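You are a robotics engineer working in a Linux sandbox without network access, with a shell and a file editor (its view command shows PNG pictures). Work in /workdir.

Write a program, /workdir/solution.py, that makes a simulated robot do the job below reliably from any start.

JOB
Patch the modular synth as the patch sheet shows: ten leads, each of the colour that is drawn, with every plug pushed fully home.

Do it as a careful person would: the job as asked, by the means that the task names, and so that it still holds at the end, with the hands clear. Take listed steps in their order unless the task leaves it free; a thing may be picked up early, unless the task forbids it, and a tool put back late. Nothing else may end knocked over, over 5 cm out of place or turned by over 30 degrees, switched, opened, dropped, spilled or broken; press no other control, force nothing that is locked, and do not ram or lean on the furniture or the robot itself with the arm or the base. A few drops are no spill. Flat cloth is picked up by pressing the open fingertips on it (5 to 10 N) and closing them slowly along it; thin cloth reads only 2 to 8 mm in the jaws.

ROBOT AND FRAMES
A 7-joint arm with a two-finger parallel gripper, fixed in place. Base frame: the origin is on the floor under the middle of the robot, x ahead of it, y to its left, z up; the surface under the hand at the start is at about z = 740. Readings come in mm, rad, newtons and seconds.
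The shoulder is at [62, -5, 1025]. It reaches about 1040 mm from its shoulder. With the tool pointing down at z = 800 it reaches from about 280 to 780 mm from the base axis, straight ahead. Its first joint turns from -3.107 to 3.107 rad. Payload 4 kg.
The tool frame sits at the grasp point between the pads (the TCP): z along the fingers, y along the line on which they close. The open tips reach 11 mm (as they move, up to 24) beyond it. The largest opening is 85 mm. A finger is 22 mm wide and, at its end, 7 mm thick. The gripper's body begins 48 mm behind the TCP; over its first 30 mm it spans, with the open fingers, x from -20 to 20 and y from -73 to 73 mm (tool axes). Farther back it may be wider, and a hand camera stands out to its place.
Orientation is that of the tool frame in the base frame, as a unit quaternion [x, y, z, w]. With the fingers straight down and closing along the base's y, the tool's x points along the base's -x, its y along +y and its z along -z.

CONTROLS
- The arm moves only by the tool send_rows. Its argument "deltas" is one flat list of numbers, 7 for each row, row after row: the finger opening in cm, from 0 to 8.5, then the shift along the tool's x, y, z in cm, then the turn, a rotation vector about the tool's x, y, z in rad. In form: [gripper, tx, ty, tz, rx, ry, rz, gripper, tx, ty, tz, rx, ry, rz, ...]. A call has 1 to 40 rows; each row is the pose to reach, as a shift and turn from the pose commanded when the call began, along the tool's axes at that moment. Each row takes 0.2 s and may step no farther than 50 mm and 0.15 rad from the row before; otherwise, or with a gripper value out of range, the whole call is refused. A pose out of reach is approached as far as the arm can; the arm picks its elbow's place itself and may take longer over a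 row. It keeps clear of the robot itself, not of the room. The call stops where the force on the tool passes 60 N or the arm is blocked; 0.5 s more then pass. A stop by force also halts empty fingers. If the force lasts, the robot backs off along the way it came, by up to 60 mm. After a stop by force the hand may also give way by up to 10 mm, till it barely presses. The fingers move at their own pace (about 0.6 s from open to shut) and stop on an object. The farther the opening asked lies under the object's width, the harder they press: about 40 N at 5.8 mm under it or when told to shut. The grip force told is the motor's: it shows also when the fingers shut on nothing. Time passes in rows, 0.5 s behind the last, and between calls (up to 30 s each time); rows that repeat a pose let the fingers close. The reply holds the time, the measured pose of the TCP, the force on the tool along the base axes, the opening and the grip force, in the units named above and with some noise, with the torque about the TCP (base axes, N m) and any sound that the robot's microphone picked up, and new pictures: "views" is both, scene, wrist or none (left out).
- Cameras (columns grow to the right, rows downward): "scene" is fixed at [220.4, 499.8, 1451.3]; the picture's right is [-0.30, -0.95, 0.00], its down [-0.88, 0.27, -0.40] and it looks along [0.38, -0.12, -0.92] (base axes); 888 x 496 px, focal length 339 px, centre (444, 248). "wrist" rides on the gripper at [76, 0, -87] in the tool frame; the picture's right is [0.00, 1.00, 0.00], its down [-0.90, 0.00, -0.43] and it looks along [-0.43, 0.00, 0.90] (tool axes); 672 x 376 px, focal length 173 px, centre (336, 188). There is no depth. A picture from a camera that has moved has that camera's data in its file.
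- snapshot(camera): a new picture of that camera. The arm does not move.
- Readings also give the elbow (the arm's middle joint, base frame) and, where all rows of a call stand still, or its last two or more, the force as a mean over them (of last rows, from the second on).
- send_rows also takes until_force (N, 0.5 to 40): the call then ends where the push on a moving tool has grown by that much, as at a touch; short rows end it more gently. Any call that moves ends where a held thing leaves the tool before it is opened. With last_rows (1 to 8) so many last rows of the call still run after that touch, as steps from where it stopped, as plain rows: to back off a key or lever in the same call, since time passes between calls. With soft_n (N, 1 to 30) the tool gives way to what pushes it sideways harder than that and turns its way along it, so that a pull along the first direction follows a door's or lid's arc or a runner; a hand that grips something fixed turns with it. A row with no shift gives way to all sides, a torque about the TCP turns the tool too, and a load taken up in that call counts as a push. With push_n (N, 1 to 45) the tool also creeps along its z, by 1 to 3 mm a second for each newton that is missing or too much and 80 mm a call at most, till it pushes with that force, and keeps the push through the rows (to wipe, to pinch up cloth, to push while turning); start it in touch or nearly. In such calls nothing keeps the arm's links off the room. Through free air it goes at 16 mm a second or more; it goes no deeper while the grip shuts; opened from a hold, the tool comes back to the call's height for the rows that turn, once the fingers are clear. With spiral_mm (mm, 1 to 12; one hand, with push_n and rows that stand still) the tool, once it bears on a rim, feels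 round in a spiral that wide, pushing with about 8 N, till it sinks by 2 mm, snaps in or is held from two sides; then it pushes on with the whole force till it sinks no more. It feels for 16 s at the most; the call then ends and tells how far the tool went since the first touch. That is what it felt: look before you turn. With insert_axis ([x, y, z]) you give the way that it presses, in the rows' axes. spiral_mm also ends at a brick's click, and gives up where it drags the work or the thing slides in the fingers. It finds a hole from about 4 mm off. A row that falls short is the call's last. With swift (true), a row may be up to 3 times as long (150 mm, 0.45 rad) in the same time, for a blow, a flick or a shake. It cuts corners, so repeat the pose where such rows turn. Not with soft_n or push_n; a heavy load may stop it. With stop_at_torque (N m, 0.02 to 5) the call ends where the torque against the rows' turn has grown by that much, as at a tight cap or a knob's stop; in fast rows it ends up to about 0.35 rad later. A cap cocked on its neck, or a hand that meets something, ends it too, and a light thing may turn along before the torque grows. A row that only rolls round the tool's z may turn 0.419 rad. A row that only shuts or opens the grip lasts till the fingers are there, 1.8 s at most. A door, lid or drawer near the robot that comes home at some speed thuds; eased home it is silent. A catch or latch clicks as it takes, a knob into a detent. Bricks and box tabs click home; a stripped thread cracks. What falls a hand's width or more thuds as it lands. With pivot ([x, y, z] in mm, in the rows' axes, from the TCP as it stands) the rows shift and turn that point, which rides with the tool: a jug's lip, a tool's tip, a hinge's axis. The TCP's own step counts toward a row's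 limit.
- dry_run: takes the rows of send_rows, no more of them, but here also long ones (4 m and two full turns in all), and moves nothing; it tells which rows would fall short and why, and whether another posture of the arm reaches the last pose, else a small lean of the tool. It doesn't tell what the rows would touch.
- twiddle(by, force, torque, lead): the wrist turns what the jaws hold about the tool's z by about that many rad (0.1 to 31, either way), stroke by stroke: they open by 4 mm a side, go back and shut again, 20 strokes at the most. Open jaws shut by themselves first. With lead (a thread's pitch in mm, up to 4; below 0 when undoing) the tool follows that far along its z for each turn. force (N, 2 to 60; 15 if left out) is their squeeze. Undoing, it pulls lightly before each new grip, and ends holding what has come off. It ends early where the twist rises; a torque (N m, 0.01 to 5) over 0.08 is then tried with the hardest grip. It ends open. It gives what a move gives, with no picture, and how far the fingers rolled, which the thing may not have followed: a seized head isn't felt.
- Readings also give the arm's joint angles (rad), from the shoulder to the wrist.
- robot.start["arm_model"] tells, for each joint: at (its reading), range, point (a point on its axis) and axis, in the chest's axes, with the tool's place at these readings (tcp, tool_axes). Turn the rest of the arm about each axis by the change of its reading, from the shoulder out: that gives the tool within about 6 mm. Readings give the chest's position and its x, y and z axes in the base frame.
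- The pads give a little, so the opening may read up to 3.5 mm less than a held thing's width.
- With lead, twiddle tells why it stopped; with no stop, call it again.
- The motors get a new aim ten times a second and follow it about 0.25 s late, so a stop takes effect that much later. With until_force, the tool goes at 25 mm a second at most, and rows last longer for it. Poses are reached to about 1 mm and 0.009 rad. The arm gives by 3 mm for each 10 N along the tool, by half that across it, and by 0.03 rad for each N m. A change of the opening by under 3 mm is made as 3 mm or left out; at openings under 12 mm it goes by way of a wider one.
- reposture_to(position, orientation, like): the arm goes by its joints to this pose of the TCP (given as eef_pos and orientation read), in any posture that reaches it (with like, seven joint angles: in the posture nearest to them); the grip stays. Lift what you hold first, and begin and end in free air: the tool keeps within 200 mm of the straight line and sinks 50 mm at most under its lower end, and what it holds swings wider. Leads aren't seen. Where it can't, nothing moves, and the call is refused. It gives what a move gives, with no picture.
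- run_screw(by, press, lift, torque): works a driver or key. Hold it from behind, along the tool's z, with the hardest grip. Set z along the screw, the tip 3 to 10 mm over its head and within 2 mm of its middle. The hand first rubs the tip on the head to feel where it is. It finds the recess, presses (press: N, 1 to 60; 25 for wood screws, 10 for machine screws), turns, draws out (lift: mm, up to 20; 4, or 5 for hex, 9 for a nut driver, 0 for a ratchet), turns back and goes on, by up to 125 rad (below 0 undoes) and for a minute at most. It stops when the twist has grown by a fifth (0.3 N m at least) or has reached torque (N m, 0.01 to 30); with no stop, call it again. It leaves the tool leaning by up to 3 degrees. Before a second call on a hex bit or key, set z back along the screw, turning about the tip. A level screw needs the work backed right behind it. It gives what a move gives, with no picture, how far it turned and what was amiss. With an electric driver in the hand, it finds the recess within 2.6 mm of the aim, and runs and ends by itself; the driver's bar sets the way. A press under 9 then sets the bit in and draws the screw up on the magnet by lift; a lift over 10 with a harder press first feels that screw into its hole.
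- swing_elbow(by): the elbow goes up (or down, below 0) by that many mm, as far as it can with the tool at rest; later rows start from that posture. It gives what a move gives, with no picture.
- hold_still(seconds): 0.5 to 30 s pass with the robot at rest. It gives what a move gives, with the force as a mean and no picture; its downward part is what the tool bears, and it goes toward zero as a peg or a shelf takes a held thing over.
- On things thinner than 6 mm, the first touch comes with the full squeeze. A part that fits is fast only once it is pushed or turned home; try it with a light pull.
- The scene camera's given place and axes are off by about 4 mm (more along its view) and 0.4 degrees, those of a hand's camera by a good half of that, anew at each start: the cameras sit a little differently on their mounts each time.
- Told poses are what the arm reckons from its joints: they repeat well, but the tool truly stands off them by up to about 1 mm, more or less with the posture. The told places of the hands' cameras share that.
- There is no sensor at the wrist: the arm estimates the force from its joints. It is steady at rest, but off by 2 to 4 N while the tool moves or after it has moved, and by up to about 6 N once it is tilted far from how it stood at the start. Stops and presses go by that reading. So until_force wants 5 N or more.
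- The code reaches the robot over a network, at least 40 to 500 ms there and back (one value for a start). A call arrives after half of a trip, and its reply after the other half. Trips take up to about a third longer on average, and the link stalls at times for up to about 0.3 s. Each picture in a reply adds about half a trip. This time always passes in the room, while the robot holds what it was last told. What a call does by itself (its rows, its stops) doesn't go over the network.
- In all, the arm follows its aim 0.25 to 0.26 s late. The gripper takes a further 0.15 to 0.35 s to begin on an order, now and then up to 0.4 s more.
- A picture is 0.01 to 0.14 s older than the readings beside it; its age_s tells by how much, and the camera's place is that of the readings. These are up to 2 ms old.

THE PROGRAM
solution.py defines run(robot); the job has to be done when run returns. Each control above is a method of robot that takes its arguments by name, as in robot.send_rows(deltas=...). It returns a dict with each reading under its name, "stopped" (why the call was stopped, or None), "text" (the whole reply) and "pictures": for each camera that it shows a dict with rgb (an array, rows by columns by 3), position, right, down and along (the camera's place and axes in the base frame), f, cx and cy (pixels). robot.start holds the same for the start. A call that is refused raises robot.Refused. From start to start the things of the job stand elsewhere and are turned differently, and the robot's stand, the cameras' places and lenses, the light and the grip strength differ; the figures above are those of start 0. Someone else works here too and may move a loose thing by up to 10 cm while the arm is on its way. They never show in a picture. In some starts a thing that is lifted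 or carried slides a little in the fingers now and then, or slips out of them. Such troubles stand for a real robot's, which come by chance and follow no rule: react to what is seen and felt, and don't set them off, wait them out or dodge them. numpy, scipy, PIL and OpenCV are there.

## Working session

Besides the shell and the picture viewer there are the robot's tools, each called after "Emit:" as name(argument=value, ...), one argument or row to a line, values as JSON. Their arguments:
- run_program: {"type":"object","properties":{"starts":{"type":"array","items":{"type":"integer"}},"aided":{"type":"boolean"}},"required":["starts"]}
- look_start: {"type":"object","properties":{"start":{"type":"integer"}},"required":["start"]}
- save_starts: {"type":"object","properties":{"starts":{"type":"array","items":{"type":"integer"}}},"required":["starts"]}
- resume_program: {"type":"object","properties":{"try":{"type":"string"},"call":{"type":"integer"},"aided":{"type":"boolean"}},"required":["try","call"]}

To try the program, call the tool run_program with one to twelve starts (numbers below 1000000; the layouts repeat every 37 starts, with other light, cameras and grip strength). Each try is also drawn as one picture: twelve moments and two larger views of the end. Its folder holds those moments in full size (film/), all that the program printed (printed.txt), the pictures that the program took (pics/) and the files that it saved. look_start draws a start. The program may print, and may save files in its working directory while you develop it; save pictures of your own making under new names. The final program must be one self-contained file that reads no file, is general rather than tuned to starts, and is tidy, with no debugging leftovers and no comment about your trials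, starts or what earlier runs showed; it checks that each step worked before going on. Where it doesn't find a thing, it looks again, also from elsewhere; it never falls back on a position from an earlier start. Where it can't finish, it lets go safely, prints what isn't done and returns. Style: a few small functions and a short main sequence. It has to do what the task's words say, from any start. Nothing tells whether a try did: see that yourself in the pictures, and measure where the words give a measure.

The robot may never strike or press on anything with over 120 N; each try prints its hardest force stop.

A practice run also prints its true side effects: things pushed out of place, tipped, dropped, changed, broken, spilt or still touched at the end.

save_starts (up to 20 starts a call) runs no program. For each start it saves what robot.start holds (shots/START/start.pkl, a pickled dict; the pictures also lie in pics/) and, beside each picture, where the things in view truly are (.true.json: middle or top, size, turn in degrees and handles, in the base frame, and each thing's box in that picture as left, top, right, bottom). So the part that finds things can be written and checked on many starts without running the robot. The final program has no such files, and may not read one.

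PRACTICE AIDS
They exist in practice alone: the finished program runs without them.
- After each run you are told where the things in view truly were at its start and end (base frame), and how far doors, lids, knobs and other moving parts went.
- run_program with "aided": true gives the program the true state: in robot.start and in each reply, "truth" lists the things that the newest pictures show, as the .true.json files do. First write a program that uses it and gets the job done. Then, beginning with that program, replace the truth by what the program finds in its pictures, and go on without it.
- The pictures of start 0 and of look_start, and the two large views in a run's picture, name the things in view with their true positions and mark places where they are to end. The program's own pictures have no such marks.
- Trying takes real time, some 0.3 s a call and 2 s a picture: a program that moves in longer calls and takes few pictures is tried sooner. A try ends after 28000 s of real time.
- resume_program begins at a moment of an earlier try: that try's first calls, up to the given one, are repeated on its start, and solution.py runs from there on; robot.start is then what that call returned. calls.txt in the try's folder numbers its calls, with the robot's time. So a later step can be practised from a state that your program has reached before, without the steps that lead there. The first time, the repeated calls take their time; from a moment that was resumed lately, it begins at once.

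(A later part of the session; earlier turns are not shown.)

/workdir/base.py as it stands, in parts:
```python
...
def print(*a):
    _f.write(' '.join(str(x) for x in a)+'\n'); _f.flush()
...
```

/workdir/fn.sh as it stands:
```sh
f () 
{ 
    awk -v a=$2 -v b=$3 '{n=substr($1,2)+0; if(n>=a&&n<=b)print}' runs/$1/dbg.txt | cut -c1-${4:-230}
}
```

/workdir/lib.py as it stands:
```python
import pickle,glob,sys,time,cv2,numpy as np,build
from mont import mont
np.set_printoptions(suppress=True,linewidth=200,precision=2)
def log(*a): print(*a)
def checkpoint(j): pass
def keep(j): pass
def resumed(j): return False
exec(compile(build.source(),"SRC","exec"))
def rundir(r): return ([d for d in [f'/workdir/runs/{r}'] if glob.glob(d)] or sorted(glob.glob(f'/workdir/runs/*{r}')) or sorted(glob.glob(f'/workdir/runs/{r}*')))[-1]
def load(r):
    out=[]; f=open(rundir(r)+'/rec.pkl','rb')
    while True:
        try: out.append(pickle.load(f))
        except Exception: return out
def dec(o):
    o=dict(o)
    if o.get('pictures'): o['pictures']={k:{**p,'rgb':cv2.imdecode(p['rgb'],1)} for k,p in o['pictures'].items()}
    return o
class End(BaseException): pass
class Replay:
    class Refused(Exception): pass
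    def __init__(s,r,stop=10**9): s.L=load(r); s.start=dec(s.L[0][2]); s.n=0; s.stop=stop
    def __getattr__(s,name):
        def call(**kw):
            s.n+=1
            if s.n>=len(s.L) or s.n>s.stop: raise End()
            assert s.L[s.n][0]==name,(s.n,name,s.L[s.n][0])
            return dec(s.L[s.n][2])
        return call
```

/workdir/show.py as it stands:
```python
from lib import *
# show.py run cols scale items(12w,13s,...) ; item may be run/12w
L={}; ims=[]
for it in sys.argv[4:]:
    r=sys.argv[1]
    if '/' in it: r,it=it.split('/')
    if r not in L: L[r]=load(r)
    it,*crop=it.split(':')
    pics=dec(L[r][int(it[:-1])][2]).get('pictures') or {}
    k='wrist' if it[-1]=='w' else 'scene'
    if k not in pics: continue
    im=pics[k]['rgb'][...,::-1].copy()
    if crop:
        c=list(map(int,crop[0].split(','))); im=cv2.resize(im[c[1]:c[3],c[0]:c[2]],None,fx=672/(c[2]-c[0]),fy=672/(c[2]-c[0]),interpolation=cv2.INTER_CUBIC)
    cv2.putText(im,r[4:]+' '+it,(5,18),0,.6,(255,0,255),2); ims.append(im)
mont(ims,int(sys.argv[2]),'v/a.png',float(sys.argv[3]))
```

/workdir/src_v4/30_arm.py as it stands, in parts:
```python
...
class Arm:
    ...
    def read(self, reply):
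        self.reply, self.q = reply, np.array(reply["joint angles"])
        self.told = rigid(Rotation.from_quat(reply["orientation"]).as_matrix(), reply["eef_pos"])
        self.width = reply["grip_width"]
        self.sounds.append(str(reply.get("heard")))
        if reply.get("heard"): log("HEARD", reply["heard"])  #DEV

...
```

View /workdir/v/a.png

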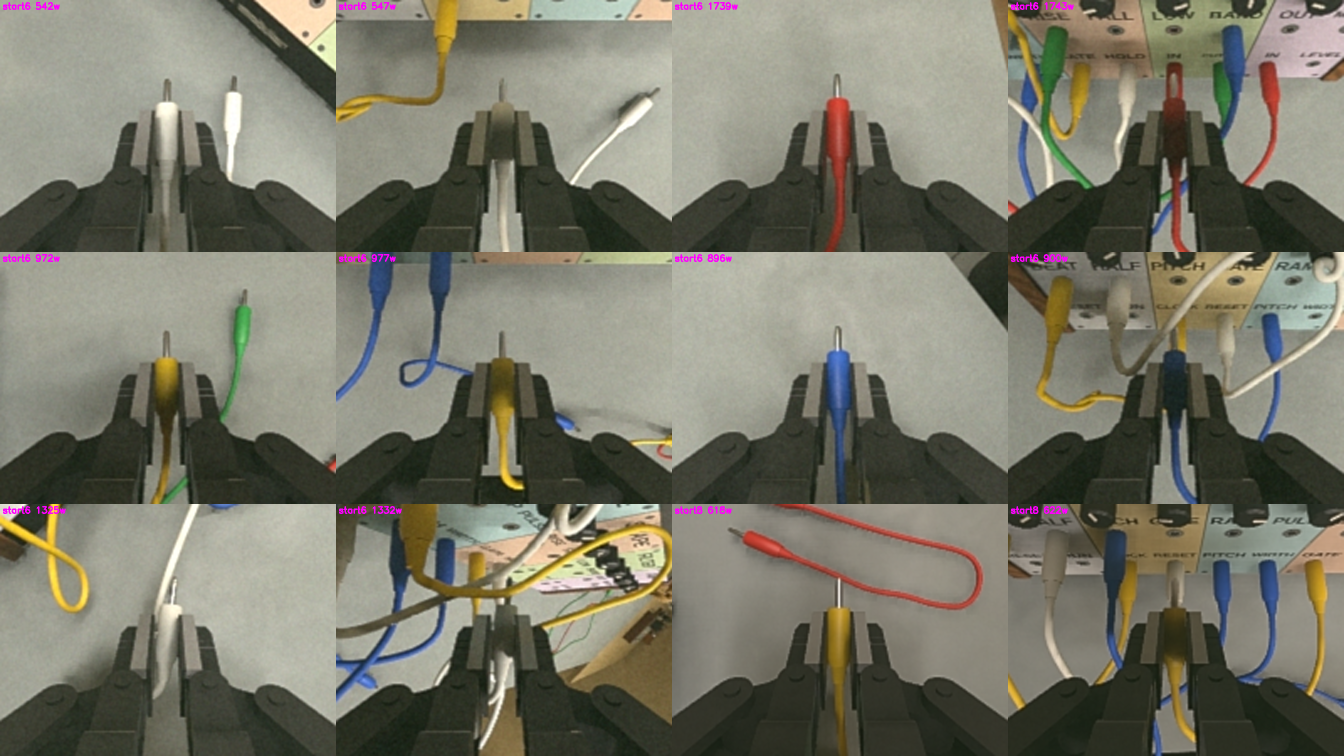

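```bash
cd /workdir && cat t37.py; python3 - <<'E'
from rp import *
L=load('020_start10')
for i in range(360,379):
    n,kw,o=L[i]
    t=o.get('text','')
    print(i,n,len(kw.get('deltas',[]))//7,{k:v for k,v in kw.items() if k!='deltas'},np.round(o.get('joint angles',[0]),2),o.get('eef_pos'),o.get('ft_force'),'|',(o.get('stopped') or '')[:150],'|',[l[:200] for l in t.split('\n') if 'short' in l or 'reach' in l])
E
```

```text
from rp import *
def tr(run,state,a,b):
    L=load(run); W=pickle.load(open(f'runs/{run}/state_{state}.pkl','rb'))[1]['work']
    for i in range(a,b+1):
        n,kw,o=L[i]
        if n=='dry_run': continue
        T=np.linalg.inv(W)@rigid(Rotation.from_quat(o['orientation']).as_matrix(),o['eef_pos'])
        print(i,n[:5],len(kw.get('deltas',[]))//7,kw.get('until_force') or '',D(pose_of(T)),'F',(W[:3,:3].T@o['ft_force']).round(0),'M',(W[:3,:3].T@o['torque']).round(1),'w',o['grip_width'],'P' if o.get('pictures') else '',o.get('heard') or '',(o['stopped'] or '')[:60])
if __name__=='__main__': tr(sys.argv[1],*map(int,sys.argv[2:5]))
360 send_rows 6 {'views': 'none', 'until_force': 6} [ 1.86  0.96  0.33  1.93  1.36  0.58 -2.71] [257.5, 484.1, 765.7] [1.0, -1.2, -0.5] |  | []
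361 send_rows 1 {'views': 'none'} [ 1.86  0.96  0.33  1.93  1.36  0.58 -2.71] [257.4, 484.0, 765.6] [0.8, -1.3, -1.7] |  | []
362 send_rows 3 {'views': 'none', 'until_force': 9} [ 1.88  0.83  0.28  1.95  1.25  0.67 -2.57] [235.4, 478.1, 813.2] [0.6, -2.8, -1.1] |  | []
363 send_rows 1 {'views': 'none'} [ 1.88  0.83  0.28  1.95  1.25  0.67 -2.57] [236.0, 478.1, 813.4] [0.4, -2.8, -1.2] |  | []
364 dry_run 8 {} [0] None None |  | ['every row is in reach']
365 send_rows 12 {'views': 'none', 'until_force': 9} [ 1.32  0.61 -0.14  1.75  0.64  0.77 -1.65] [236.9, 477.4, 862.5] [3.0, -0.7, -5.6] | stopped in row 8: the force on the tool changed by as much as was asked; the commanded pose now lies on the row's line, as far along as the tool got | []
366 send_rows 6 {'views': 'none', 'until_force': 9} [ 1.05  0.65 -0.29  1.69  0.34  0.74 -1.52] [241.9, 479.5, 845.0] [-0.4, -0.7, 0.1] |  | []
367 dry_run 6 {} [0] None None |  | ['every row is in reach']
368 send_rows 11 {'views': 'wrist', 'until_force': 9} [ 1.16  0.6  -0.22  1.7   0.39  0.78 -1.62] [234.3, 477.1, 866.7] [2.3, -1.0, -4.6] | stopped in row 2: the force on the tool changed by as much as was asked; the commanded pose now lies on the row's line, as far along as the tool got | []
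369 send_rows 10 {'views': 'none', 'until_force': 9} [ 1.23  0.99 -0.13  1.    0.21  1.59 -1.74] [234.9, 479.3, 849.1] [-1.0, -1.6, -1.3] |  | []
370 dry_run 8 {} [0] None None |  | ['every row is in reach']
371 send_rows 12 {'views': 'none', 'until_force': 9} [ 1.26  0.79 -0.22  0.98  0.32  1.26 -1.5 ] [243.6, 618.6, 957.3] [0.8, -1.7, -1.8] |  | []
372 send_rows 6 {'views': 'none', 'until_force': 9} [ 1.29  0.74 -0.22  0.81  0.3   1.49 -1.46] [231.8, 609.6, 1045.9] [0.7, -1.8, -2.1] |  | []
373 dry_run 1 {} [0] None None |  | ['every row is in reach']
374 send_rows 6 {'views': 'wrist', 'until_force': 9} [ 1.27  0.76 -0.21  0.92  0.31  1.36 -1.48] [241.9, 614.2, 996.5] [0.3, -1.2, -0.7] |  | []
375 send_rows 9 {'views': 'none', 'until_force': 9} [ 1.58  0.98  0.08  0.68  0.52  1.62 -1.98] [242.2, 616.7, 977.3] [-0.9, -2.1, -1.0] |  | []
376 dry_run 4 {} [0] None None |  | ['every row is in reach']
377 send_rows 12 {'views': 'wrist', 'until_force': 9} [ 1.25  0.76 -0.23  0.92  0.32  1.36 -1.48] [242.1, 614.6, 997.2] [1.2, -1.7, -1.3] |  | []
378 send_rows 6 {'views': 'none', 'until_force': 9} [ 1.2   0.81 -0.21  0.88  0.16  1.37 -1.77] [242.2, 616.7, 977.0] [1.3, -1.0, -1.5] |  | []
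```

```bash
cd /workdir && . ./fn.sh; g(){ echo "== $1"; f 020_start$1 $2 $3 110 | grep -E "poke|push|TROUBLE|held|again|grasp|lowered" | cut -d' ' -f1,4- | sed 's/  */ /g' | (head -${4:-12}; echo ..; tail -4); }; g 12 988 1028 30; g 5 751 820 10; g 6 339 383 20;  g 6 1311 1359 20; g 8 604 690 14; g 6 1143 1200 20; python3 t37.py 020_start6 960 976 986
```

```text
== 12
[994 grasp [ 0. 48.] 9 7 SLIDE
[996 lowered False [ 0.68 -0.16 -0.53] [-0.8 0.01 0.3 ]
[999 held [ 0.63 0.2 -0. ] 0.58 10.8
[1003 again [-0.48 1.26 -0. ] 0.28 10.8
[1005 poke [0. 0.] [-0.63 -0.02 -0.35] 0.8 True 10.8
[1007 poke [ 0. -1.5] [-1.12 -3.27 2.01] 0.8 True 10.8
[1009 poke [0. 1.5] [-0.3 2.22 -0.31] 0.7 True 10.8
[1011 poke [ 0. -3.] [-1.31 -3.33 1.79] 0.5 True 10.8
[1013 poke [0. 3.] [-0.38 3.6 -0.47] 2.9 True 10.8
[1015 poke [-1.3 -0.8] [-1.22 -1.87 2.52] 1.4 True 10.8
[1017 poke [-1.3 0.8] [-1.82 1.32 -0.51] 3.2 True 10.8
[1019 poke [ 1.3 -0.8] [-1.13 -1.57 2.43] 2.4 True 10.8
[1021 poke [1.3 0.8] [ 0.42 0.48 -0.67] 2.4 True 10.8
[1023 poke [-1.3 -2.2] [-0.98 -1.59 2.52] 0.7 True 10.8
[1024 push [-1.5 -2. 3.61] 2.9 None 10.8
[1028 TROUBLE the plug did not snap in
..
== 5
[762 grasp [-20. 48.] 0 1 
[764 lowered False [ 0.28 -0.68 -0. ] [ 0.21 1.5 -0.2 ]
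[767 held [-0.61 -1.25 0.01] 0.59 11.1
[773 again [-18.62 -0.02 -0.03] 0.18 11.1
[775 poke [0. 0.] [0.25 0.83 1.62] 1.2 True 11.1
[777 poke [ 0. -1.5] [ 0.78 -1.02 1.65] 0.3 True 11.1
[779 poke [0. 1.5] [0.29 1.82 1.68] -0.4 True 10.7
[781 poke [ 0. -3.] [ 0.57 -2.56 1.76] 0.6 True 10.7
[783 poke [0. 3.] [0.5 3.73 1.84] -0.1 True 10.7
[785 poke [-1.3 -0.8] [-1.22 -0.36 1.7 ] 2.0 True 10.7
..
== 6
[347 grasp [ 0. 42.] 1 0 
[349 lowered False [ 0.91 1.25 -0.15] [-0.45 -1.78 1.7 ]
[352 held [ 0.23 0.09 -0.01] 0.74 10.8
[356 again [-0.61 -0.82 0. ] 0.53 10.8
[358 poke [0. 0.] [-0.44 0.8 5.02] 6.2 False 10.8
[359 push [-1.34 0.67 8.91] 3.6 None 11.2
[364 push [-0.11 0.63 18.59] 20.5 None 11.2
[369 push [-0.33 1.59 18.8 ] 21.5 None 10.8
[374 push [-0.77 2.11 18.21] 25.9 None 10.8
[379 push [-0.39 1.07 19.45] 28.7 None 10.8
[383 TROUBLE the plug did not snap in
..
== 6
[1320 grasp [ 0. 36.] 0 5 
[1322 lowered False [ 0.48 -0.06 1.96] [-1.2 -0.1 4.7]
[1325 held [0.14 1.87 0.04] 0.55 11.2
[1332 again [3.48 1.7 0.01] 0.34 11.2
[1334 poke [0. 0.] [0.2 0.38 4.51] 7.2 False 11.2
[1335 push [2.16 1.04 8.52] 6.7 None 10.8
[1340 push [-0.02 2.16 9.1 ] 8.0 None 10.8
[1345 push [0.45 2.41 9.92] 7.9 None 10.8
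[1350 push [ 0.48 2.33 10.28] 4.3 None 10.8
[1355 push [ 1.14 2.79 11.53] 4.7 None 10.8
[1359 TROUBLE the plug did not snap in
..
== 8
[613 grasp [ 0. 42.] 0 5 
[615 lowered False [-0.62 -0. 0.43] [-1.21 0.12 0.6 ]
[618 held [-1.91 0.68 0. ] 0.71 10.7
[622 again [-0.86 0.46 -0. ] 0.41 10.7
[624 poke [0. 0.] [0.41 0.65 1.97] 2.2 True 10.7
[626 poke [ 0. -1.5] [-0.02 -2. 2.24] 0.6 True 10.7
[628 poke [0. 1.5] [0.03 1.4 2.1 ] 2.1 True 10.7
[630 poke [ 0. -3.] [ 0.2 -2.78 2.1 ] 2.2 True 10.7
[632 poke [0. 3.] [0.44 3.18 2.09] 1.6 True 10.7
[634 poke [-1.3 -0.8] [-1. -0.42 2.16] 2.0 True 10.7
[636 poke [-1.3 0.8] [-1.06 0.99 2.02] 3.5 True 10.7
[638 poke [ 1.3 -0.8] [1.49 0.12 2.14] 1.1 True 10.7
[640 poke [1.3 0.8] [1.12 1.66 1.98] 2.3 True 10.7
[642 poke [-1.3 -2.2] [-0.96 -0.99 2.02] 2.7 True 10.7
..
== 6
[1152 grasp [ 0. 48.] 0 0 
[1154 lowered False [-0.57 2.19 1. ] [ 0.76 -1.96 0.1 ]
[1157 held [-0.08 0.16 -0. ] 0.75 10.8
[1162 again [-1.23 -0.66 -0.01] 0.4 10.8
[1164 poke [0. 0.] [-2.17 1.17 2.31] 8.3 False 10.8
[1166 poke [ 0. -1.5] [-2.36 -0.04 2.15] 5.6 False 10.8
[1168 poke [0. 1.5] [-2.43 2.26 2.12] 6.3 False 10.8
[1170 poke [ 0. -3.] [-2.46 -2.07 2.04] 7.3 False 10.8
[1172 poke [0. 3.] [-2.44 4.38 2.32] 5.7 False 10.8
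[1174 poke [-1.3 -0.8] [-3.02 -0.04 2.35] 7.1 False 10.8
[1176 poke [-1.3 0.8] [-3.16 1.88 2.17] 7.2 False 10.8
[1178 poke [ 1.3 -0.8] [-0.81 0.37 2.07] 6.9 False 10.8
[1180 poke [1.3 0.8] [-0.15 1.76 2.16] 1.2 True 10.8
[1182 poke [-1.3 -2.2] [-3.57 -1.37 2.34] 0.3 True 10.8
[1184 poke [-1.3 2.2] [-3.42 2.83 2.3 ] 9.5 False 10.8
[1186 poke [ 1.3 -2.2] [ 0.75 -1.24 5.75] 3.8 False 10.8
[1187 push [ 0.36 -0.49 16.4 ] 16.0 snap 10.8
..
976 send_ 5 9 [-40. -17. 127.   0.  -0.  -8.] F [ 0. -1.  0.] M [-0.1 -0.   0.1] w 10.8   
977 send_ 3  [-40. -17. 127.   0.  -0.  -8.] F [ 0. -1.  0.] M [-0.1 -0.1  0.1] w 10.8 P  
978 send_ 7  [-10. -17.  98.   0.  -0.  -8.] F [-1. -0. -0.] M [-0.1 -0.4  0.2] w 10.8   
979 send_ 8 9 [ -5. -16.  92.   0.  -0.  -9.] F [-4. -0.  4.] M [-0.1  0.1  0.1] w 10.8   
980 send_ 15 18 [  5. -16.  87.   0.  -0.  -9.] F [2. 0. 3.] M [ 0.  -0.1  0. ] w 0.0   stopped in row 15: the force on the tool changed by as much 
981 send_ 1  [  5. -17.  88.   0.  -0.  -9.] F [-2. -1.  2.] M [-0.1  0.   0. ] w 0.0   
982 send_ 1  [  6. -18.  88.   0.  -0.  -8.] F [-2. -3.  2.] M [-0.1 -0.1  0.1] w 16.8   
983 send_ 1  [ -2. -16.  89.   0.  -0.  -8.] F [-0. -1. -0.] M [-0.1  0.   0. ] w 16.8   
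984 send_ 2  [ -1. -16.  91.   0.  -0.  -8.] F [ 1. -1.  3.] M [-0.2 -0.1  0. ] w 0.0   
985 send_ 1 9 [-22. -16. 110.   0.  -0.  -8.] F [-1. -3.  0.] M [ 0.1 -0.1 -0.1] w 0.0   stopped in row 1: the held thing left the tool; the commande
986 send_ 1  [-22. -16. 110.   0.  -0.  -8.] F [-1. -3. -0.] M [ 0.1 -0.1 -0.1] w 22.1   
```

```bash
cd /workdir && python3 - <<'E'
import re
for r,a,b in (('12',988,1028),('5',751,820),('6',339,383),('6',998,1053),('6',1143,1200),('8',604,690)):
    print(r,[re.match(r'\[(\d+)',l)[1] for l in open(f'runs/020_start{r}/dbg.txt') if re.match(r'\[\d+',l) and a<=int(re.match(r'\[(\d+)',l)[1])<=b and ('held' in l or 'again' in l)])
E
```

```text
12 ['999', '1003']
5 ['767', '773']
6 ['352', '356']
6 ['1014', '1018']
6 ['1157', '1162']
8 ['618', '622']
```

```bash
cd /workdir && . ./fn.sh; f 020_start5 614 906 260 | grep -v -E "swing|fit |dry" | cut -d' ' -f1,4- | sed 's/  */ /g' | cut -c1-200; f 020_start8 640 690 | grep poke | cut -d' ' -f5- | sed 's/  */ /g' | cut -c1-34 | paste - - - -
```

```text
[614 STEP white (0, 7) [-0.45 0.47 0.32 1.57 -0.27 1.03 0.87]
[614 loose white [ 123.58 -232.28 6.71 2.96 0.88] [ 113.02 -265.48 8.74 2.9 0.8 ] [ 151.54 -192.36 12.84 -1.64 0.61] [ 155.39 -247.79 7.2 -0.38 0.45]
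[623 close [ 113.02 -265.48 8.74 2.9 -0.19 0.8 ] 3 [ 118.98 -266.85 5.94 2.83 -0.12 0.6 ]
[623 TROUBLE no way to take the lead
[637 STEP white (0, 7) [ 0.85 0.57 0.04 1.4 0.09 1.09 -0.85]
[637 loose white [ 124.49 -230.52 4.6 2.8 0.87] [ 113.1 -265.5 8.73 2.89 0.83] [-158.45 -478.95 8.58 0.92 0.33]
[649 close [ 113.1 -265.5 8.73 2.89 -0.2 0.83] 3 [ 119.83 -267.34 7.82 2.85 -0.27 0.61]
[649 TROUBLE no way to take the lead
[664 STEP white (0, 7) [ 0.93 0.56 0.16 1.41 0.02 1.08 -0.8 ]
[664 loose white [ 123.96 -230.61 4.99 2.77 0.86] [ 113.38 -265.33 8.29 2.89 0.79] [ 151.32 -193.96 14.3 -1.77 0.61] [ 157.49 -241.37 7.42 -0.1 0.47] [-39.79 114.6 5.41 -0.84 0.3 ]
[675 close [ 113.38 -265.33 8.29 2.89 -0.2 0.79] 3 [ 117.26 -266.68 7.86 2.86 -0.2 0.64]
[675 TROUBLE no way to take the lead
[690 STEP white (0, 7) [ 0.92 0.56 0.16 1.4 0.01 1.09 -0.79]
[690 loose white [ 123.47 -232.84 8.11 3.04 0.88] [ 112.89 -265.29 8.48 2.93 0.78] [ 158.03 -241.27 7.06 -0.07 0.46] [-40.71 114.2 5.1 -0.85 0.3 ]
[700 close [ 112.89 -265.29 8.48 2.93 -0.26 0.78] 3 [ 115.6 -266.25 7.86 2.86 -0.29 0.67]
[701 grasp [-140. 31.48] 0 14 
[703 lowered False [-0.67 1.97 -0.68] [1.21 0.79 0.8 ]
[705 regrasp [-13.81 -0. 8.48] 6.1
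[705 TROUBLE no place to lay the plug down
[720 STEP white (0, 7) [ 0.95 0.56 0.2 1.4 -0.02 1.09 -0.77]
[720 loose white [ 76.02 -219.51 9.1 2.94 0.88] [ 66.25 -292.13 8.64 -3.05 0.81] [ 114.05 -225.52 8.15 -0.11 0.42] [ 114.88 -291.19 5.61 -0.04 0.39]
[728 close [ 66.25 -292.13 8.64 -3.05 -0.04 0.81] 3 [ 65.72 -292.61 8.02 -3.02 -0.05 0.7 ] [ 65.64 -292.6 8. -3.02 -0.05 0.7 ]
[729 grasp [-180. 11.18] 0 0 
[731 lowered False [ 0.12 -0.14 0.09] [1.3 0.29 0.4 ]
[733 regrasp [-0.16 -0. 21.1 ] 10.7
[736 lowered False [ 0.03 -0.05 0.22] [ 0.32 2.4 -0.4 ]
[751 STEP white (0, 7) [ 0.67 0.58 -0.27 1.38 0.28 1.12 -0.99]
[751 loose white [ 40.73 -218.34 8.58 1.74 0.92] [ -70.91 -374.33 8.4 -2.82 0.75] [ 89.38 -341.67 5.27 -0.97 0.43] [ 90.09 -360.44 4.57 -1.3 0.43] [ 76.62 -376.4 5.05 -0.06 0.4 ] [ 52.98 -271.69 
[761 close [ 40.73 -218.34 8.58 1.74 0.24 0.92] 3 [ 41.19 -217.86 7.87 1.83 -0.04 0.91] [ 41.2 -217.84 7.58 1.83 -0.04 0.91]
[762 grasp [-20. 48.] 0 1 
[764 lowered False [ 0.28 -0.68 -0. ] [ 0.21 1.5 -0.2 ]
[767 held [-0.61 -1.25 0.01] 0.59 11.1
[773 again [-18.62 -0.02 -0.03] 0.18 11.1
[775 poke [0. 0.] [0.25 0.83 1.62] 1.2 True 11.1
[777 poke [ 0. -1.5] [ 0.78 -1.02 1.65] 0.3 True 11.1
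[779 poke [0. 1.5] [0.29 1.82 1.68] -0.4 True 10.7
[781 poke [ 0. -3.] [ 0.57 -2.56 1.76] 0.6 True 10.7
[783 poke [0. 3.] [0.5 3.73 1.84] -0.1 True 10.7
[785 poke [-1.3 -0.8] [-1.22 -0.36 1.7 ] 2.0 True 10.7
[787 poke [-1.3 0.8] [-1.1 1.23 1.98] 0.5 True 10.7
[789 poke [ 1.3 -0.8] [1.26 0.16 2.03] 1.8 True 10.7
[791 poke [1.3 0.8] [1.63 1.71 1.9 ] 0.5 True 10.7
[793 poke [-1.3 -2.2] [-0.85 -1.95 1.9 ] -0.4 True 10.7
[795 poke [-1.3 2.2] [-0.53 2.48 2. ] -1.3 True 10.7
[797 poke [ 1.3 -2.2] [ 1.85 -2.47 1.97] 1.4 True 10.7
[799 poke [1.3 2.2] [1.71 2.95 2.18] -1.3 True 10.7
[801 poke [ 0. -4.5] [ 0.57 -4.35 2.15] -0.4 True 10.7
[803 poke [0. 4.5] [0.12 4.5 1.94] 1.9 True 10.7
[805 poke [-1.3 -3.8] [-0.53 -3.56 2.08] 1.6 True 10.7
[807 poke [-1.3 3.8] [-0.69 3.86 2.16] 1.7 True 10.7
[809 poke [ 1.3 -3.8] [ 1.77 -3.91 2.02] 0.1 True 10.7
[811 poke [1.3 3.8] [1.32 4.33 2.11] -0.9 True 10.7
[813 poke [ 0. -6.] [ 0.52 -5.82 1.91] 0.8 True 10.7
[815 poke [0. 6.] [-0.29 6.21 4.74] 1.8 True 10.7
[816 push [-0.71 7.59 6.98] 3.1 None 10.7
[820 TROUBLE the plug did not snap in
[834 STEP white (0, 7) [-0.16 0.55 0.78 1.58 -0.54 1.12 1.09]
[834 loose white [-62.43 -43.2 9.5 -0.81 0.84] [-206.62 -107.66 8.6 -1.91 0.76] [-161.33 46.63 10.29 2.26 0.44] [-169.42 46.77 18.53 1.96 0.41] [-195.9 40.54 7.15 1.42 0.39] [-130.85 20.81 12.69 
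[841 close [-62.43 -43.2 9.5 -0.81 -0.21 0.84] 2 [-62. -43.45 9.25 -0.82 -0.19 0.89] [-62.1 -43.32 9.25 -0.81 -0.19 0.89]
[842 grasp [170. 14.12] 0 0 
[844 lowered False [ 0.77 -0.52 -0.6 ] [ 0.51 0.9 -0.8 ]
[846 regrasp [ 1.19 -0. 21.45] 10.7
[849 lowered False [ 0.99 -0.01 -0.18] [-0.19 1.8 0.1 ]
[864 STEP white (0, 7) [ 0.97 0.57 0.24 1.4 -0.04 1.09 -0.75]
[864 loose white [-89.75 -79.83 10.07 -1.17 0.79] [-203.37 -103.79 7.93 -1.96 0.68] [ 150.49 -195.16 16.38 -1.6 0.64] [-179.57 43.28 9.33 1.16 0.46] [-183.01 33.19 4.57 1.43 0.46] [-160.16 46.99 11.28
[873 close [-89.75 -79.83 10.07 -1.17 -0.39 0.79] 2 [-88.96 -80.7 8.71 -1.11 0.01 0.87] [-88.76 -80.82 8.46 -1.11 0.02 0.87]
[874 grasp [ 0. 42.] 1 0 
[877 lowered False [ 0.71 -0.14 0.65] [-0.1 0.4 2.9]
[880 held [0.94 1.21 0.03] 0.66 10.7
[884 again [-25.53 0.62 -0.02] 0.45 11.1
[884 TROUBLE the plug has slid in the fingers
[890 lowered False [ 0.18 -0.43 0.13] [-0.99 0.81 0.4 ]
[906 TROUBLE final too many tries at one jack
[1.3 0.8] [1.12 1.66 1.98] 2.3 Tru	[-1.3 -2.2] [-0.96 -0.99 2.02] 2.7	[-1.3 2.2] [-1.13 3.3 2.19] 1.6 Tr	[ 1.3 -2.2] [ 0.82 -0.4 2.01] 2.3 
[1.3 2.2] [1.4 4.44 2.04] 1.8 True	[ 0. -4.5] [ 0.19 -2.65 2.15] 0.9 	[0. 4.5] [0.02 6.82 2.18] 2.7 True	[-1.3 -3.8] [-1.35 -0.86 2.14] 2.0
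[-1.3 3.8] [-1.12 7.22 2.02] 2.2 T	[ 1.3 -3.8] [ 1.75 -0.5 2.04] 1.9 	[1.3 3.8] [1.26 7.48 2.23] 0.9 Tru	[ 0. -6.] [ 0.32 -2.21 2.11] 1.9 T
[0. 6.] [-0.25 10.11 2.14] 2.1 Tru	[-1.3 -5.2] [-1.38 -1. 2. ] 1.9 Tr	[-1.3 5.2] [-1.48 9.68 1.94] 1.1 T	[ 1.3 -5.2] [ 1.2 -0.59 2.23] 2.4 
[1.3 5.2] [ 1.29 10.15 2.21] 2.9 T	[-2.6 0. ] [-2.54 5.02 1.95] 3.3 T	[2.6 0. ] [3.03 5.13 2.14] 2.7 Tru	[-2.6 -1.5] [-2.58 3.81 2.06] 3.7 
[-2.6 1.5] [-2.54 7.35 2.06] 3.5 T	[ 2.6 -1.5] [2.71 4.41 2.1 ] 0.8 T	[2.6 1.5] [2.43 7.87 2.3 ] 2.5 Tru	[ 0. -7.5] [ 0.05 -1.33 1.85] 1.5 
[0. 7.5] [ 0.08 13.77 2.16] 3.1 Tr	[-1.3 -6.8] [-1.15 0.78 2.19] 0.7 		
```

```bash
cd /workdir && python3 - <<'E'
from rp import *
L=load('020_start5')
print([i for i in range(600,700) if L[i][2].get('pictures')])
E
python3 show.py 020_start5 3 0.66 609w 610w 620w 767w:186,110,486,310 773w:186,110,486,310 020_start6/356w:186,110,486,310 020_start6/1018w:186,110,486,310 020_start12/999w:186,110,486,310 020_start12/1003w:186,110,486,310
```

```text
[604, 606, 608, 610, 612, 614, 617, 619, 621, 627, 629, 631, 633, 635, 637, 640, 643, 647, 653, 656, 658, 660, 662, 664, 668, 670, 673, 679, 682, 684, 686, 688, 690, 695, 697, 699]
```

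View /workdir/v/a.png

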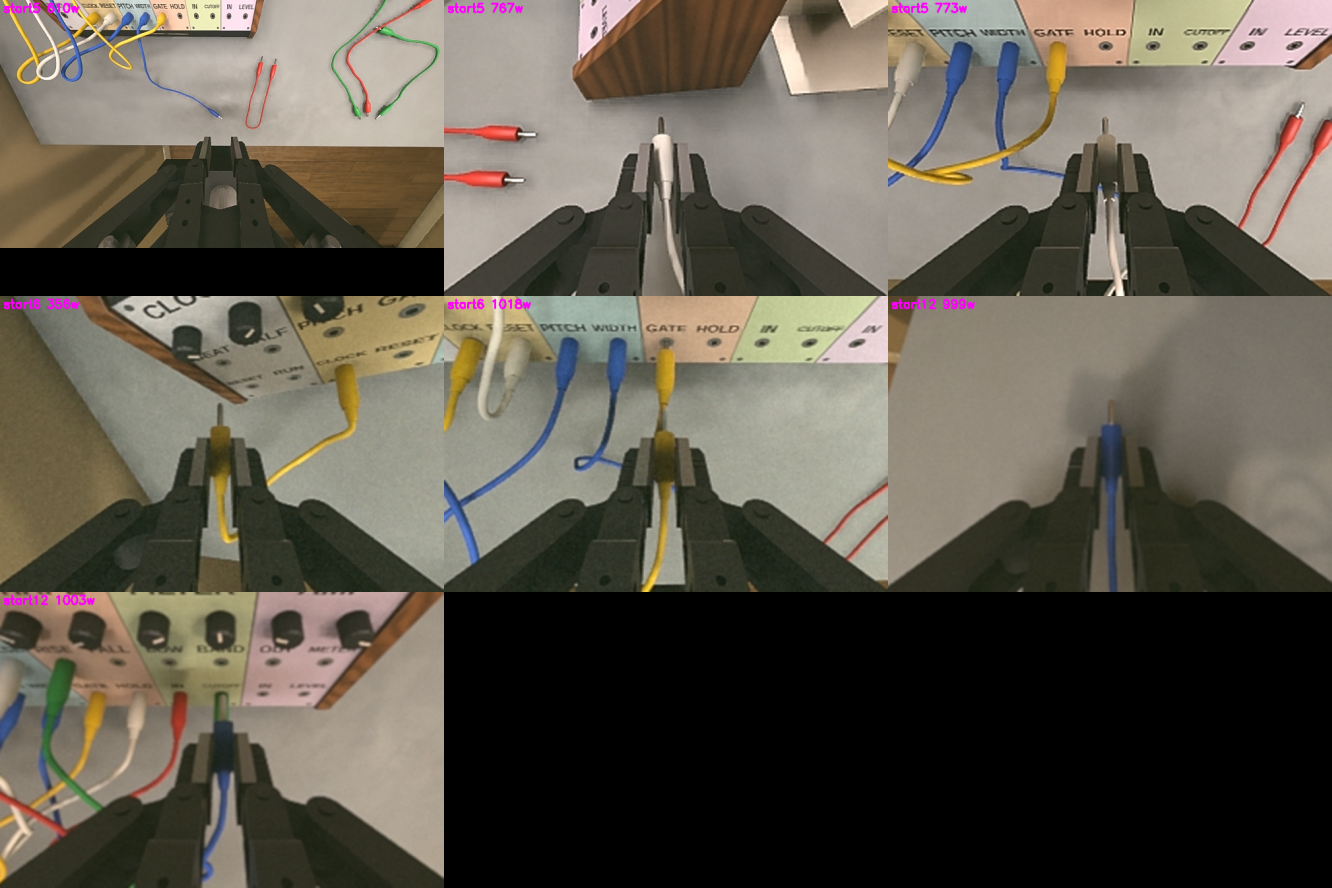

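```bash
cd /workdir && cat > t46.py <<'E'
import re,glob,numpy as np
np.set_printoptions(suppress=True,precision=1,linewidth=200)
first=[];multi=[];miss=[]
for f in sorted(glob.glob('runs/01[789]*/dbg.txt')+glob.glob('runs/02*/dbg.txt')):
    txt=open(f).read()
    for st in txt.split('STEP')[1:]:
        P=[(np.fromstring(m[1],sep=' '),np.fromstring(m[2],sep=' '),float(m[3]),m[4]=='True') for m in re.finditer(r'poke \[(.*?)\] \[(.*?)\] (\S+) (\w+)',st)]
        U=[(np.fromstring(m[1],sep=' '),float(m[2]),m[3],m[4]) for m in re.finditer(r'push \[(.*?)\] (\S+) (\w+) (\S+)',st)]
        if not P: continue
        ok='HEARD snap' in st
        if ok: first.append((*P[-1][1],P[-1][2],P[-1][3],len(P),len(U),*U[-1][0]))
        if len(P)>1 or not ok or len(U)>1: print(f[5:16],st[:16].strip(),'OK' if ok else 'BAD',len(P),'miss',np.array([p[1][2] for p in P[:-1]][:5]),'last',P[-1][1],P[-1][2],int(P[-1][3]),'push',*[f'{u[0][2]:.0f}/{u[1]:.0f}' for u in U],U[-1][0][:2] if U else '')
a=np.array(first); print(len(a)); print(np.percentile(a,[0,5,25,50,75,95,100],axis=0))
E
python3 t46.py
```

```text
017_start0/ yellow (1, 0) [ OK 1 miss [] last [-0.1  0.2  4.2] 5.4 0 push 8/4 17/21 [ 0.4 -0.4]
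017_start0/ white (0, 3) [ OK 3 miss [0.2 0.2] last [-0.8  2.6  4.8] 5.7 0 push 14/3 [0.3 2.5]
017_start0/ white (1, 1) [ OK 9 miss [-0.8 -0.5 -0.3 -0.5 -0.4] last [1.9 3.1 3.9] 7.5 0 push 14/4 [2.  2.8]
017_start0/ blue (0, 4) [ 0 OK 8 miss [0.9 0.9 0.9 1.1 1.2] last [ 0.1 -3.5  4.8] 5.0 0 push 15/3 [-0.4 -1.2]
017_start0/ yellow (0, 6) [ OK 1 miss [] last [-0.5 -0.2  4.8] 4.1 0 push 10/2 15/2 [ 0.2 -0.2]
017_start1/ yellow (1, 0) [ OK 1 miss [] last [0.7 0.5 4.4] 5.6 0 push 9/2 15/4 [0.7 0.3]
017_start1/ white (0, 3) [- OK 2 miss [1.3] last [ 0.6 -1.6  4.9] 4.2 0 push 10/4 16/2 [ 0.5 -0.4]
017_start1/ blue (1, 2) [-0 OK 1 miss [] last [ 1.  -0.1  5. ] 6.5 0 push 10/5 16/3 [ 0.3 -0.9]
017_start3/ yellow (0, 2) [ BAD 9 miss [-6.7 -6.8 -6.6 -6.6 -6.8] last [ 0.3  4.9 -1.1] 3.0 0 push 15/2 10/2 10/3 11/3 [-0.8  5.4]
017_start3/ yellow (0, 2) [ BAD 9 miss [ 2.6 -2.5 -0.4 -3.8 -3.6] last [ 0.3  4.4 -4. ] 3.7 0 push 7/2 9/4 11/5 11/4 [-0.6  3.7]
017_start8/ yellow (0, 2) [ BAD 5 miss [1.3 1.6 2.4 3.4] last [-1.6 -1.4  4.4] 7.2 0 push 20/10 21/11 21/23 21/23 [-0.3 -0.1]
018_start0/ yellow (1, 0) [ OK 1 miss [] last [0.6 0.5 4.8] 6.8 0 push 7/4 17/3 [ 0.7 -0.5]
018_start0/ blue (1, 2) [ 0 OK 1 miss [] last [0.2 0.1 4.9] 5.3 0 push 10/2 15/3 [0.3 0.4]
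018_start0/ blue (0, 5) [ 0 OK 2 miss [0.8] last [-0.2 -1.9  4.6] 6.1 0 push 15/20 [-0.1  0.3]
018_start0/ yellow (0, 6) [ OK 1 miss [] last [ 0.  -0.2  5.7] 4.6 0 push 10/4 16/2 [ 0.6 -0.4]
018_start0/ white (0, 7) [ OK 1 miss [] last [0.9 0.1 5.2] 5.6 0 push 10/4 15/2 [0.5 0.1]
018_start0/ white (1, 5) [ OK 2 miss [1.1] last [ 0.6 -2.4  5.3] 4.8 0 push 15/2 [ 0.4 -1.2]
018_start0/ red (1, 4) [ 0. OK 2 miss [0.3] last [ 1.4 -1.3  5.7] 2.4 0 push 14/3 [ 1.1 -0.6]
018_start0/ green (0, 9) [ OK 2 miss [0.8] last [ 0.3 -2.4  5.1] 4.0 0 push 14/4 [ 0.8 -1.5]
018_start1/ yellow (1, 3) [ OK 2 miss [1.2] last [ 0.8 -3.4  5.3] 5.9 0 push 10/2 16/4 [ 0.1 -0.9]
018_start1/ white (1, 5) [- OK 4 miss [1.3 1.4 1.4] last [-2.7 -0.7  5.3] 6.3 0 push 9/2 17/4 [ 0.  -0.6]
018_start1/ green (1, 6) [ OK 2 miss [0.1] last [ 0.7 -2.5  4.2] 8.3 0 push 15/3 [ 1.1 -0.2]
018_start10 yellow (1, 0) [ OK 1 miss [] last [0.7 0.9 6. ] 4.1 0 push 12/0 17/16 [-0.7  0.2]
018_start10 white (1, 1) [ OK 1 miss [] last [0.8 0.9 5.3] 2.4 0 push 12/1 17/17 [-1.2  1.5]
018_start12 yellow (1, 0) [ OK 3 miss [2.5 2.7] last [-1.1  0.9  5.9] 2.9 0 push 11/-0 15/1 [-1.1 -0.1]
018_start12 blue (0, 4) [-0 OK 4 miss [1.8 1.9 2. ] last [-2.2 -1.2  6. ] 2.9 0 push 16/2 [-2.2 -1.2]
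018_start3/ white (0, 7) [ OK 21 miss [1.7 1.5 1.8 1.6 1.6] last [-3.2 -0.1  5.7] 7.3 0 push 16/23 [-3.2  0.2]
018_start3/ red (0, 10) [ 1 OK 1 miss [] last [-1.1  0.4  4.8] 7.6 0 push 10/6 10/6 17/6 [-0.7 -0.4]
018_start8/ blue (0, 5) [ 0 OK 2 miss [0.7] last [-0.4 -0.1  5.4] 7.3 0 push 18/19 [-0.7 -0.7]
018_start8/ yellow (1, 3) [ OK 3 miss [0.9 0.9] last [0.1 2.2 5.2] 7.0 0 push 17/20 [-0.2  1.2]
018_start8/ white (0, 7) [ OK 3 miss [2.4 2.2] last [-0.3 -0.3  5.5] 3.4 0 push 18/18 [ 0. -1.]
018_start8/ green (0, 9) [- OK 1 miss [] last [-0.1 -0.3  5.5] 7.7 0 push 12/5 18/22 [-0.1 -1.6]
019_start0/ yellow (0, 2) [ OK 2 miss [0.4] last [ 0.7 -3.4  5. ] 6.2 0 push 14/4 [ 0.4 -1.4]
019_start0/ yellow (1, 0) [ OK 3 miss [1.9 0.5] last [0.5 0.3 4.2] 6.8 0 push 7/5 17/4 [ 0.2 -1.2]
019_start0/ blue (1, 2) [ 0 BAD 1 miss [] last [ 1.  -0.1  3.3] 3.3 0 push 
019_start0/ blue (0, 5) [ 0 OK 1 miss [] last [ 1.1 -0.   5. ] 4.7 0 push 10/4 15/2 [0.3 0.7]
019_start0/ yellow (0, 6) [ OK 2 miss [0.2] last [ 0.9 -2.3  5.3] 5.7 0 push 15/4 [ 0.5 -1.1]
019_start0/ white (1, 5) [ OK 2 miss [0.9] last [ 0.9 -2.1  4.7] 9.2 0 push 14/-4 [0.7 0.3]
019_start0/ green (0, 9) [ OK 2 miss [0.4] last [ 0.1 -1.9  4.9] 6.4 0 push 14/2 [ 0.7 -1.2]
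019_start0/ blue (1, 9) [ 0 OK 1 miss [] last [-0.1  0.2  4.6] 3.4 0 push 10/-0 15/2 [0.2 1. ]
019_start0/ green (0, 11) [ OK 2 miss [0.7] last [ 0.  -1.2  4.8] 4.1 0 push 15/1 [ 0.1 -1. ]
019_start1/ blue (1, 2) [-0 OK 1 miss [] last [0.2 0.2 5. ] 7.4 0 push 11/1 12/1 [0.1 0.3]
019_start1/ yellow (1, 3) [ BAD 30 miss [0.8 0.8 0.7 0.6 0.6] last [-1.1 -1.   0.7] 0.7 1 push 
019_start1/ green (0, 9) [- OK 3 miss [1.2 1.2] last [0.3 1.5 5.1] 5.7 0 push 15/4 [1.7 0.9]
019_start1/ green (1, 7) [ BAD 1 miss [] last [ 0.8 -0.4  4.8] 6.1 0 push 12/3 13/3 16/5 17/6 16/6 [ 0.9 -0.5]
019_start1/ green (1, 7) [- OK 1 miss [] last [0.8 0.9 7.6] 4.1 0 push 15/4 12/1 [0.4 0. ]
019_start10 white (1, 1) [ OK 1 miss [] last [-0.3  0.9  5.7] 1.5 0 push 14/18 18/17 [-1.   1.6]
019_start10 red (1, 4) [ 0. OK 1 miss [] last [-0.1  0.5  4.7] 1.9 0 push 14/18 17/18 [-1.1  1.2]
019_start10 blue (1, 9) [ 1 OK 1 miss [] last [-0.9  0.3  5.6] 0.5 0 push 11/0 18/18 [-1.  1.]
019_start12 yellow (0, 2) [ OK 3 miss [2.2 2.1] last [-0.2  1.9  5.9] 4.6 0 push 16/19 [-1.1  0.5]
019_start12 yellow (1, 0) [ OK 1 miss [] last [-1.1  0.3  6. ] 3.2 0 push 10/-1 16/3 [-1.1 -0.1]
019_start12 blue (1, 2) [-0 OK 2 miss [2.1] last [-1.8 -0.4  5.8] 4.6 0 push 16/16 [-1.7 -0.8]
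019_start12 blue (0, 5) [-0 OK 4 miss [1.6 1.8 1.9] last [-2.2 -1.   5.6] 2.3 0 push 16/2 [-1.8 -1.4]
019_start12 red (1, 4) [-0. OK 2 miss [2.1] last [-1.5 -1.   5.4] 2.3 0 push 16/2 [-1.3 -0.9]
019_start12 green (0, 9) [- OK 4 miss [1.2 1.2 1.1] last [-2.1 -0.9  5.2] 4.4 0 push 15/2 [-2.1 -1.3]
019_start23 blue (0, 5) [ 1 OK 1 miss [] last [0.9 0.9 5.3] 2.3 0 push 11/2 14/2 [ 0.2 -0.2]
019_start23 yellow (1, 3) [ OK 1 miss [] last [0.1 0.1 4.9] 3.8 0 push 10/2 16/3 [-0.3 -0.9]
019_start23 red (1, 4) [ 0. OK 3 miss [2.  1.7] last [ 0.9 -0.1  5.4] 4.4 0 push 16/4 [1.  0.2]
019_start23 green (1, 6) [ OK 1 miss [] last [0.4 0.9 5.6] 4.0 0 push 10/2 15/2 [ 0.1 -0.7]
019_start23 blue (1, 9) [ 1 OK 1 miss [] last [ 0.1 -1.5  5. ] 4.6 0 push 10/4 16/2 [-0.1 -0.8]
019_start3/ red (0, 10) [ 1 OK 1 miss [] last [0.1 0.4 5.5] 6.6 0 push 13/3 11/4 [-0.1 -0.8]
019_start4/ yellow (0, 2) [ OK 1 miss [] last [1.  0.5 5. ] 5.0 0 push 10/-1 14/6 [0.  0.4]
019_start4/ yellow (1, 0) [ OK 1 miss [] last [-0.3  0.1  4.8] 7.2 0 push 9/4 17/22 [0.5 0.6]
019_start4/ white (1, 1) [ OK 1 miss [] last [0.  0.  4.8] 5.9 0 push 10/2 16/5 [0.5 0.1]
019_start4/ white (1, 5) [- OK 1 miss [] last [-0.2 -0.5  5. ] 5.9 0 push 10/2 17/1 [0.4 1. ]
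019_start4/ blue (1, 9) [-0 OK 1 miss [] last [-0.3  0.2  4.6] 6.8 0 push 8/5 17/3 [0.7 0.6]
019_start4/ red (0, 10) [ 1 OK 2 miss [0.8] last [ 0.3 -2.8  4.6] 6.1 0 push 14/5 [ 0.1 -1.4]
019_start4/ red (1, 8) [ 1. OK 2 miss [0.5] last [ 0.6 -2.3  5. ] 4.6 0 push 15/2 [ 0.8 -0.9]
019_start4/ green (1, 7) [ BAD 1 miss [] last [-0.4 -0.5  5.8] 1.6 0 push 17/14 [-0.8 -0.9]
019_start8/ yellow (0, 2) [ OK 3 miss [2.  0.7] last [0.4 0.1 5. ] 5.1 0 push 16/19 [ 0.5 -0.4]
019_start8/ white (0, 3) [- OK 1 miss [] last [-0.6  1.4  4.6] 6.2 0 push 15/21 18/20 [-0.6  0.6]
020_start12 white (0, 7) [ OK 6 miss [2.5 2.5 2.5 2.5 2.6] last [-2.4 -1.4  6.1] 3.9 0 push 17/1 [-2.1 -1.2]
020_start12 green (1, 6) [ OK 6 miss [1.8 1.8 1.9 1.8 1.7] last [-1.5 -1.   5.7] 6.0 0 push 16/21 [-1.7 -1.1]
020_start12 blue (1, 9) [-0 BAD 10 miss [-0.3  2.  -0.3  1.8 -0.5] last [-1.  -1.6  2.5] 0.7 1 push 4/3 [-1.5 -2. ]
020_start12 green (0, 9) [ OK 2 miss [2.] last [-1.9 -1.2  3.3] 5.0 0 push 16/16 [-2.3 -1.4]
020_start12 red (1, 8) [ 0. OK 2 miss [2.9] last [-0.7  0.3  3. ] 7.3 0 push 6/1 17/4 [-1.2  1.5]
020_start12 green (1, 7) [ OK 1 miss [] last [-1.7 -0.1  5.6] 3.9 0 push 14/-4 10/5 [-1.2 -0.3]
020_start2/ blue (1, 2) [ 0 OK 2 miss [1.2] last [-1.1 -0.4  5.4] 6.7 0 push 15/4 [-0.8 -0.2]
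020_start2/ green (1, 6) [ OK 1 miss [] last [-0.8  0.3  5.3] 6.7 0 push 11/5 15/5 [-0.2 -0.9]
020_start2/ red (0, 10) [ 1 OK 1 miss [] last [-0.2 -0.4  4.8] 5.6 0 push 10/4 15/5 [-0.1  0.5]
020_start4/ yellow (0, 2) [ OK 1 miss [] last [0.6 0.4 5.4] 7.0 0 push 10/1 16/2 [0.6 0.2]
020_start4/ yellow (1, 0) [ OK 1 miss [] last [-0.5 -0.1  4.5] 5.7 0 push 12/2 16/4 [0.4 1.5]
020_start4/ blue (0, 5) [-0 OK 1 miss [] last [-0.2  0.4  5.3] 6.4 0 push 11/4 16/3 [ 0.4 -0.4]
020_start4/ yellow (0, 6) [ OK 2 miss [1.4] last [-0.4 -0.6  5.4] 6.0 0 push 15/2 [ 0.2 -0.2]
020_start4/ yellow (1, 3) [ OK 1 miss [] last [-0.6 -0.6  5.3] 6.7 0 push 9/4 16/5 [ 0.3 -0.1]
020_start4/ red (1, 8) [ 0. OK 2 miss [0.8] last [-0.6 -0.8  5.3] 6.9 0 push 15/7 [0.9 0. ]
020_start4/ green (0, 11) [ OK 1 miss [] last [-0.7 -0.2  5. ] 7.6 0 push 9/6 17/6 [0.5 0.9]
020_start5/ white (0, 7) [ BAD 21 miss [1.6 1.6 1.7 1.8 1.8] last [-0.3  6.2  4.7] 1.8 1 push 7/3 [-0.7  7.6]
020_start6/ yellow (0, 2) [ OK 1 miss [] last [0.1 0.3 5.4] 6.1 0 push 10/5 18/22 [ 1.1 -0.1]
020_start6/ yellow (1, 0) [ BAD 1 miss [] last [-0.4  0.8  5. ] 6.2 0 push 9/4 19/20 19/22 18/26 19/29 [-0.4  1.1]
020_start6/ yellow (1, 0) [ OK 1 miss [] last [-0.7  0.2  4.2] 4.5 0 push 9/4 18/20 [0.1 1.4]
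020_start6/ white (0, 3) [ OK 1 miss [] last [0.2 0.1 6.1] 4.3 0 push 15/21 18/20 [0.2 1.2]
020_start6/ blue (0, 5) [ 0 OK 1 miss [] last [0.3 1.3 5. ] 6.1 0 push 14/2 16/4 [0.2 2.9]
020_start6/ yellow (0, 6) [ BAD 1 miss [] last [0.3 1.2 5.7] 5.8 0 push 15/1 [-0.1  4.6]
020_start6/ yellow (0, 6) [ BAD 5 miss [ -9.9 -10.2  -8.1  -9.8] last [-0.2  5.  -2.5] -1.0 0 push 18/15 18/20 9/4 12/3 12/3 [0.2 1.3]
020_start6/ yellow (0, 6) [ OK 4 miss [2.5 2.3 2.3] last [ 0.4 -4.4  5.4] 4.9 0 push 17/21 [-0.1 -1.1]
020_start6/ yellow (1, 3) [ OK 12 miss [2.3 2.1 2.1 2.  2.3] last [ 0.8 -1.2  5.8] 3.8 0 push 16/16 [ 0.4 -0.5]
020_start6/ white (1, 5) [ BAD 1 miss [] last [0.2 0.4 4.5] 7.2 0 push 9/7 9/8 10/8 10/4 12/5 [1.1 2.8]
020_start6/ white (1, 5) [ OK 1 miss [] last [ 0.3 -0.3  5.2] 4.1 0 push 12/3 18/21 [0.6 1.5]
020_start6/ red (1, 4) [ 0. OK 1 miss [] last [1.  0.7 5.1] 6.3 0 push 11/3 16/3 [0.2 1. ]
020_start6/ green (1, 6) [ OK 1 miss [] last [-0.1 -0.1  5.1] 4.6 0 push 11/4 16/2 [0.6 0.1]
020_start6/ green (0, 11) [ OK 1 miss [] last [-0.2 -1.2  4.1] 4.2 0 push 10/1 18/19 [0.4 0.1]
020_start6/ green (1, 7) [ OK 1 miss [] last [0.5 1.5 4.1] 3.6 0 push 10/3 19/18 19/23 [0.2 1.1]
020_start7/ yellow (1, 0) [ OK 1 miss [] last [-0.4  0.2  3.8] 3.3 0 push 8/1 17/19 [-0.2  1.2]
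020_start7/ blue (0, 4) [ 1 OK 2 miss [1.4] last [-0.8 -2.5  5.4] 4.9 0 push 17/18 [-1. -2.]
020_start8/ yellow (0, 6) [ OK 1 miss [] last [-0.3 -1.7  5.2] 6.9 0 push 17/20 18/18 [-0.4 -2.1]
020_start8/ yellow (1, 3) [ BAD 34 miss [2.  2.2 2.1 2.1 2.1] last [-1.1  0.8  2.2] 0.7 1 push 
376
[[-3.2 -4.4  3.   0.5  0.   1.   1.  -3.2 -2.1  9.9]
 [-1.5 -1.5  4.2  2.2  0.   1.   1.  -1.4 -1.3 14.1]
 [-0.5 -0.6  4.8  4.1  0.   1.   1.  -0.6 -0.7 14.9]
 [-0.1 -0.2  5.2  5.   0.   1.   1.   0.  -0.3 15.7]
 [ 0.4  0.2  5.5  6.3  0.   1.   1.   0.4  0.1 16.5]
 [ 0.9  0.9  6.1  7.5  0.   3.   2.   1.   1.  17.8]
 [ 1.9  3.1  7.6  9.2  0.  21.   3.   2.   2.9 19. ]]
```

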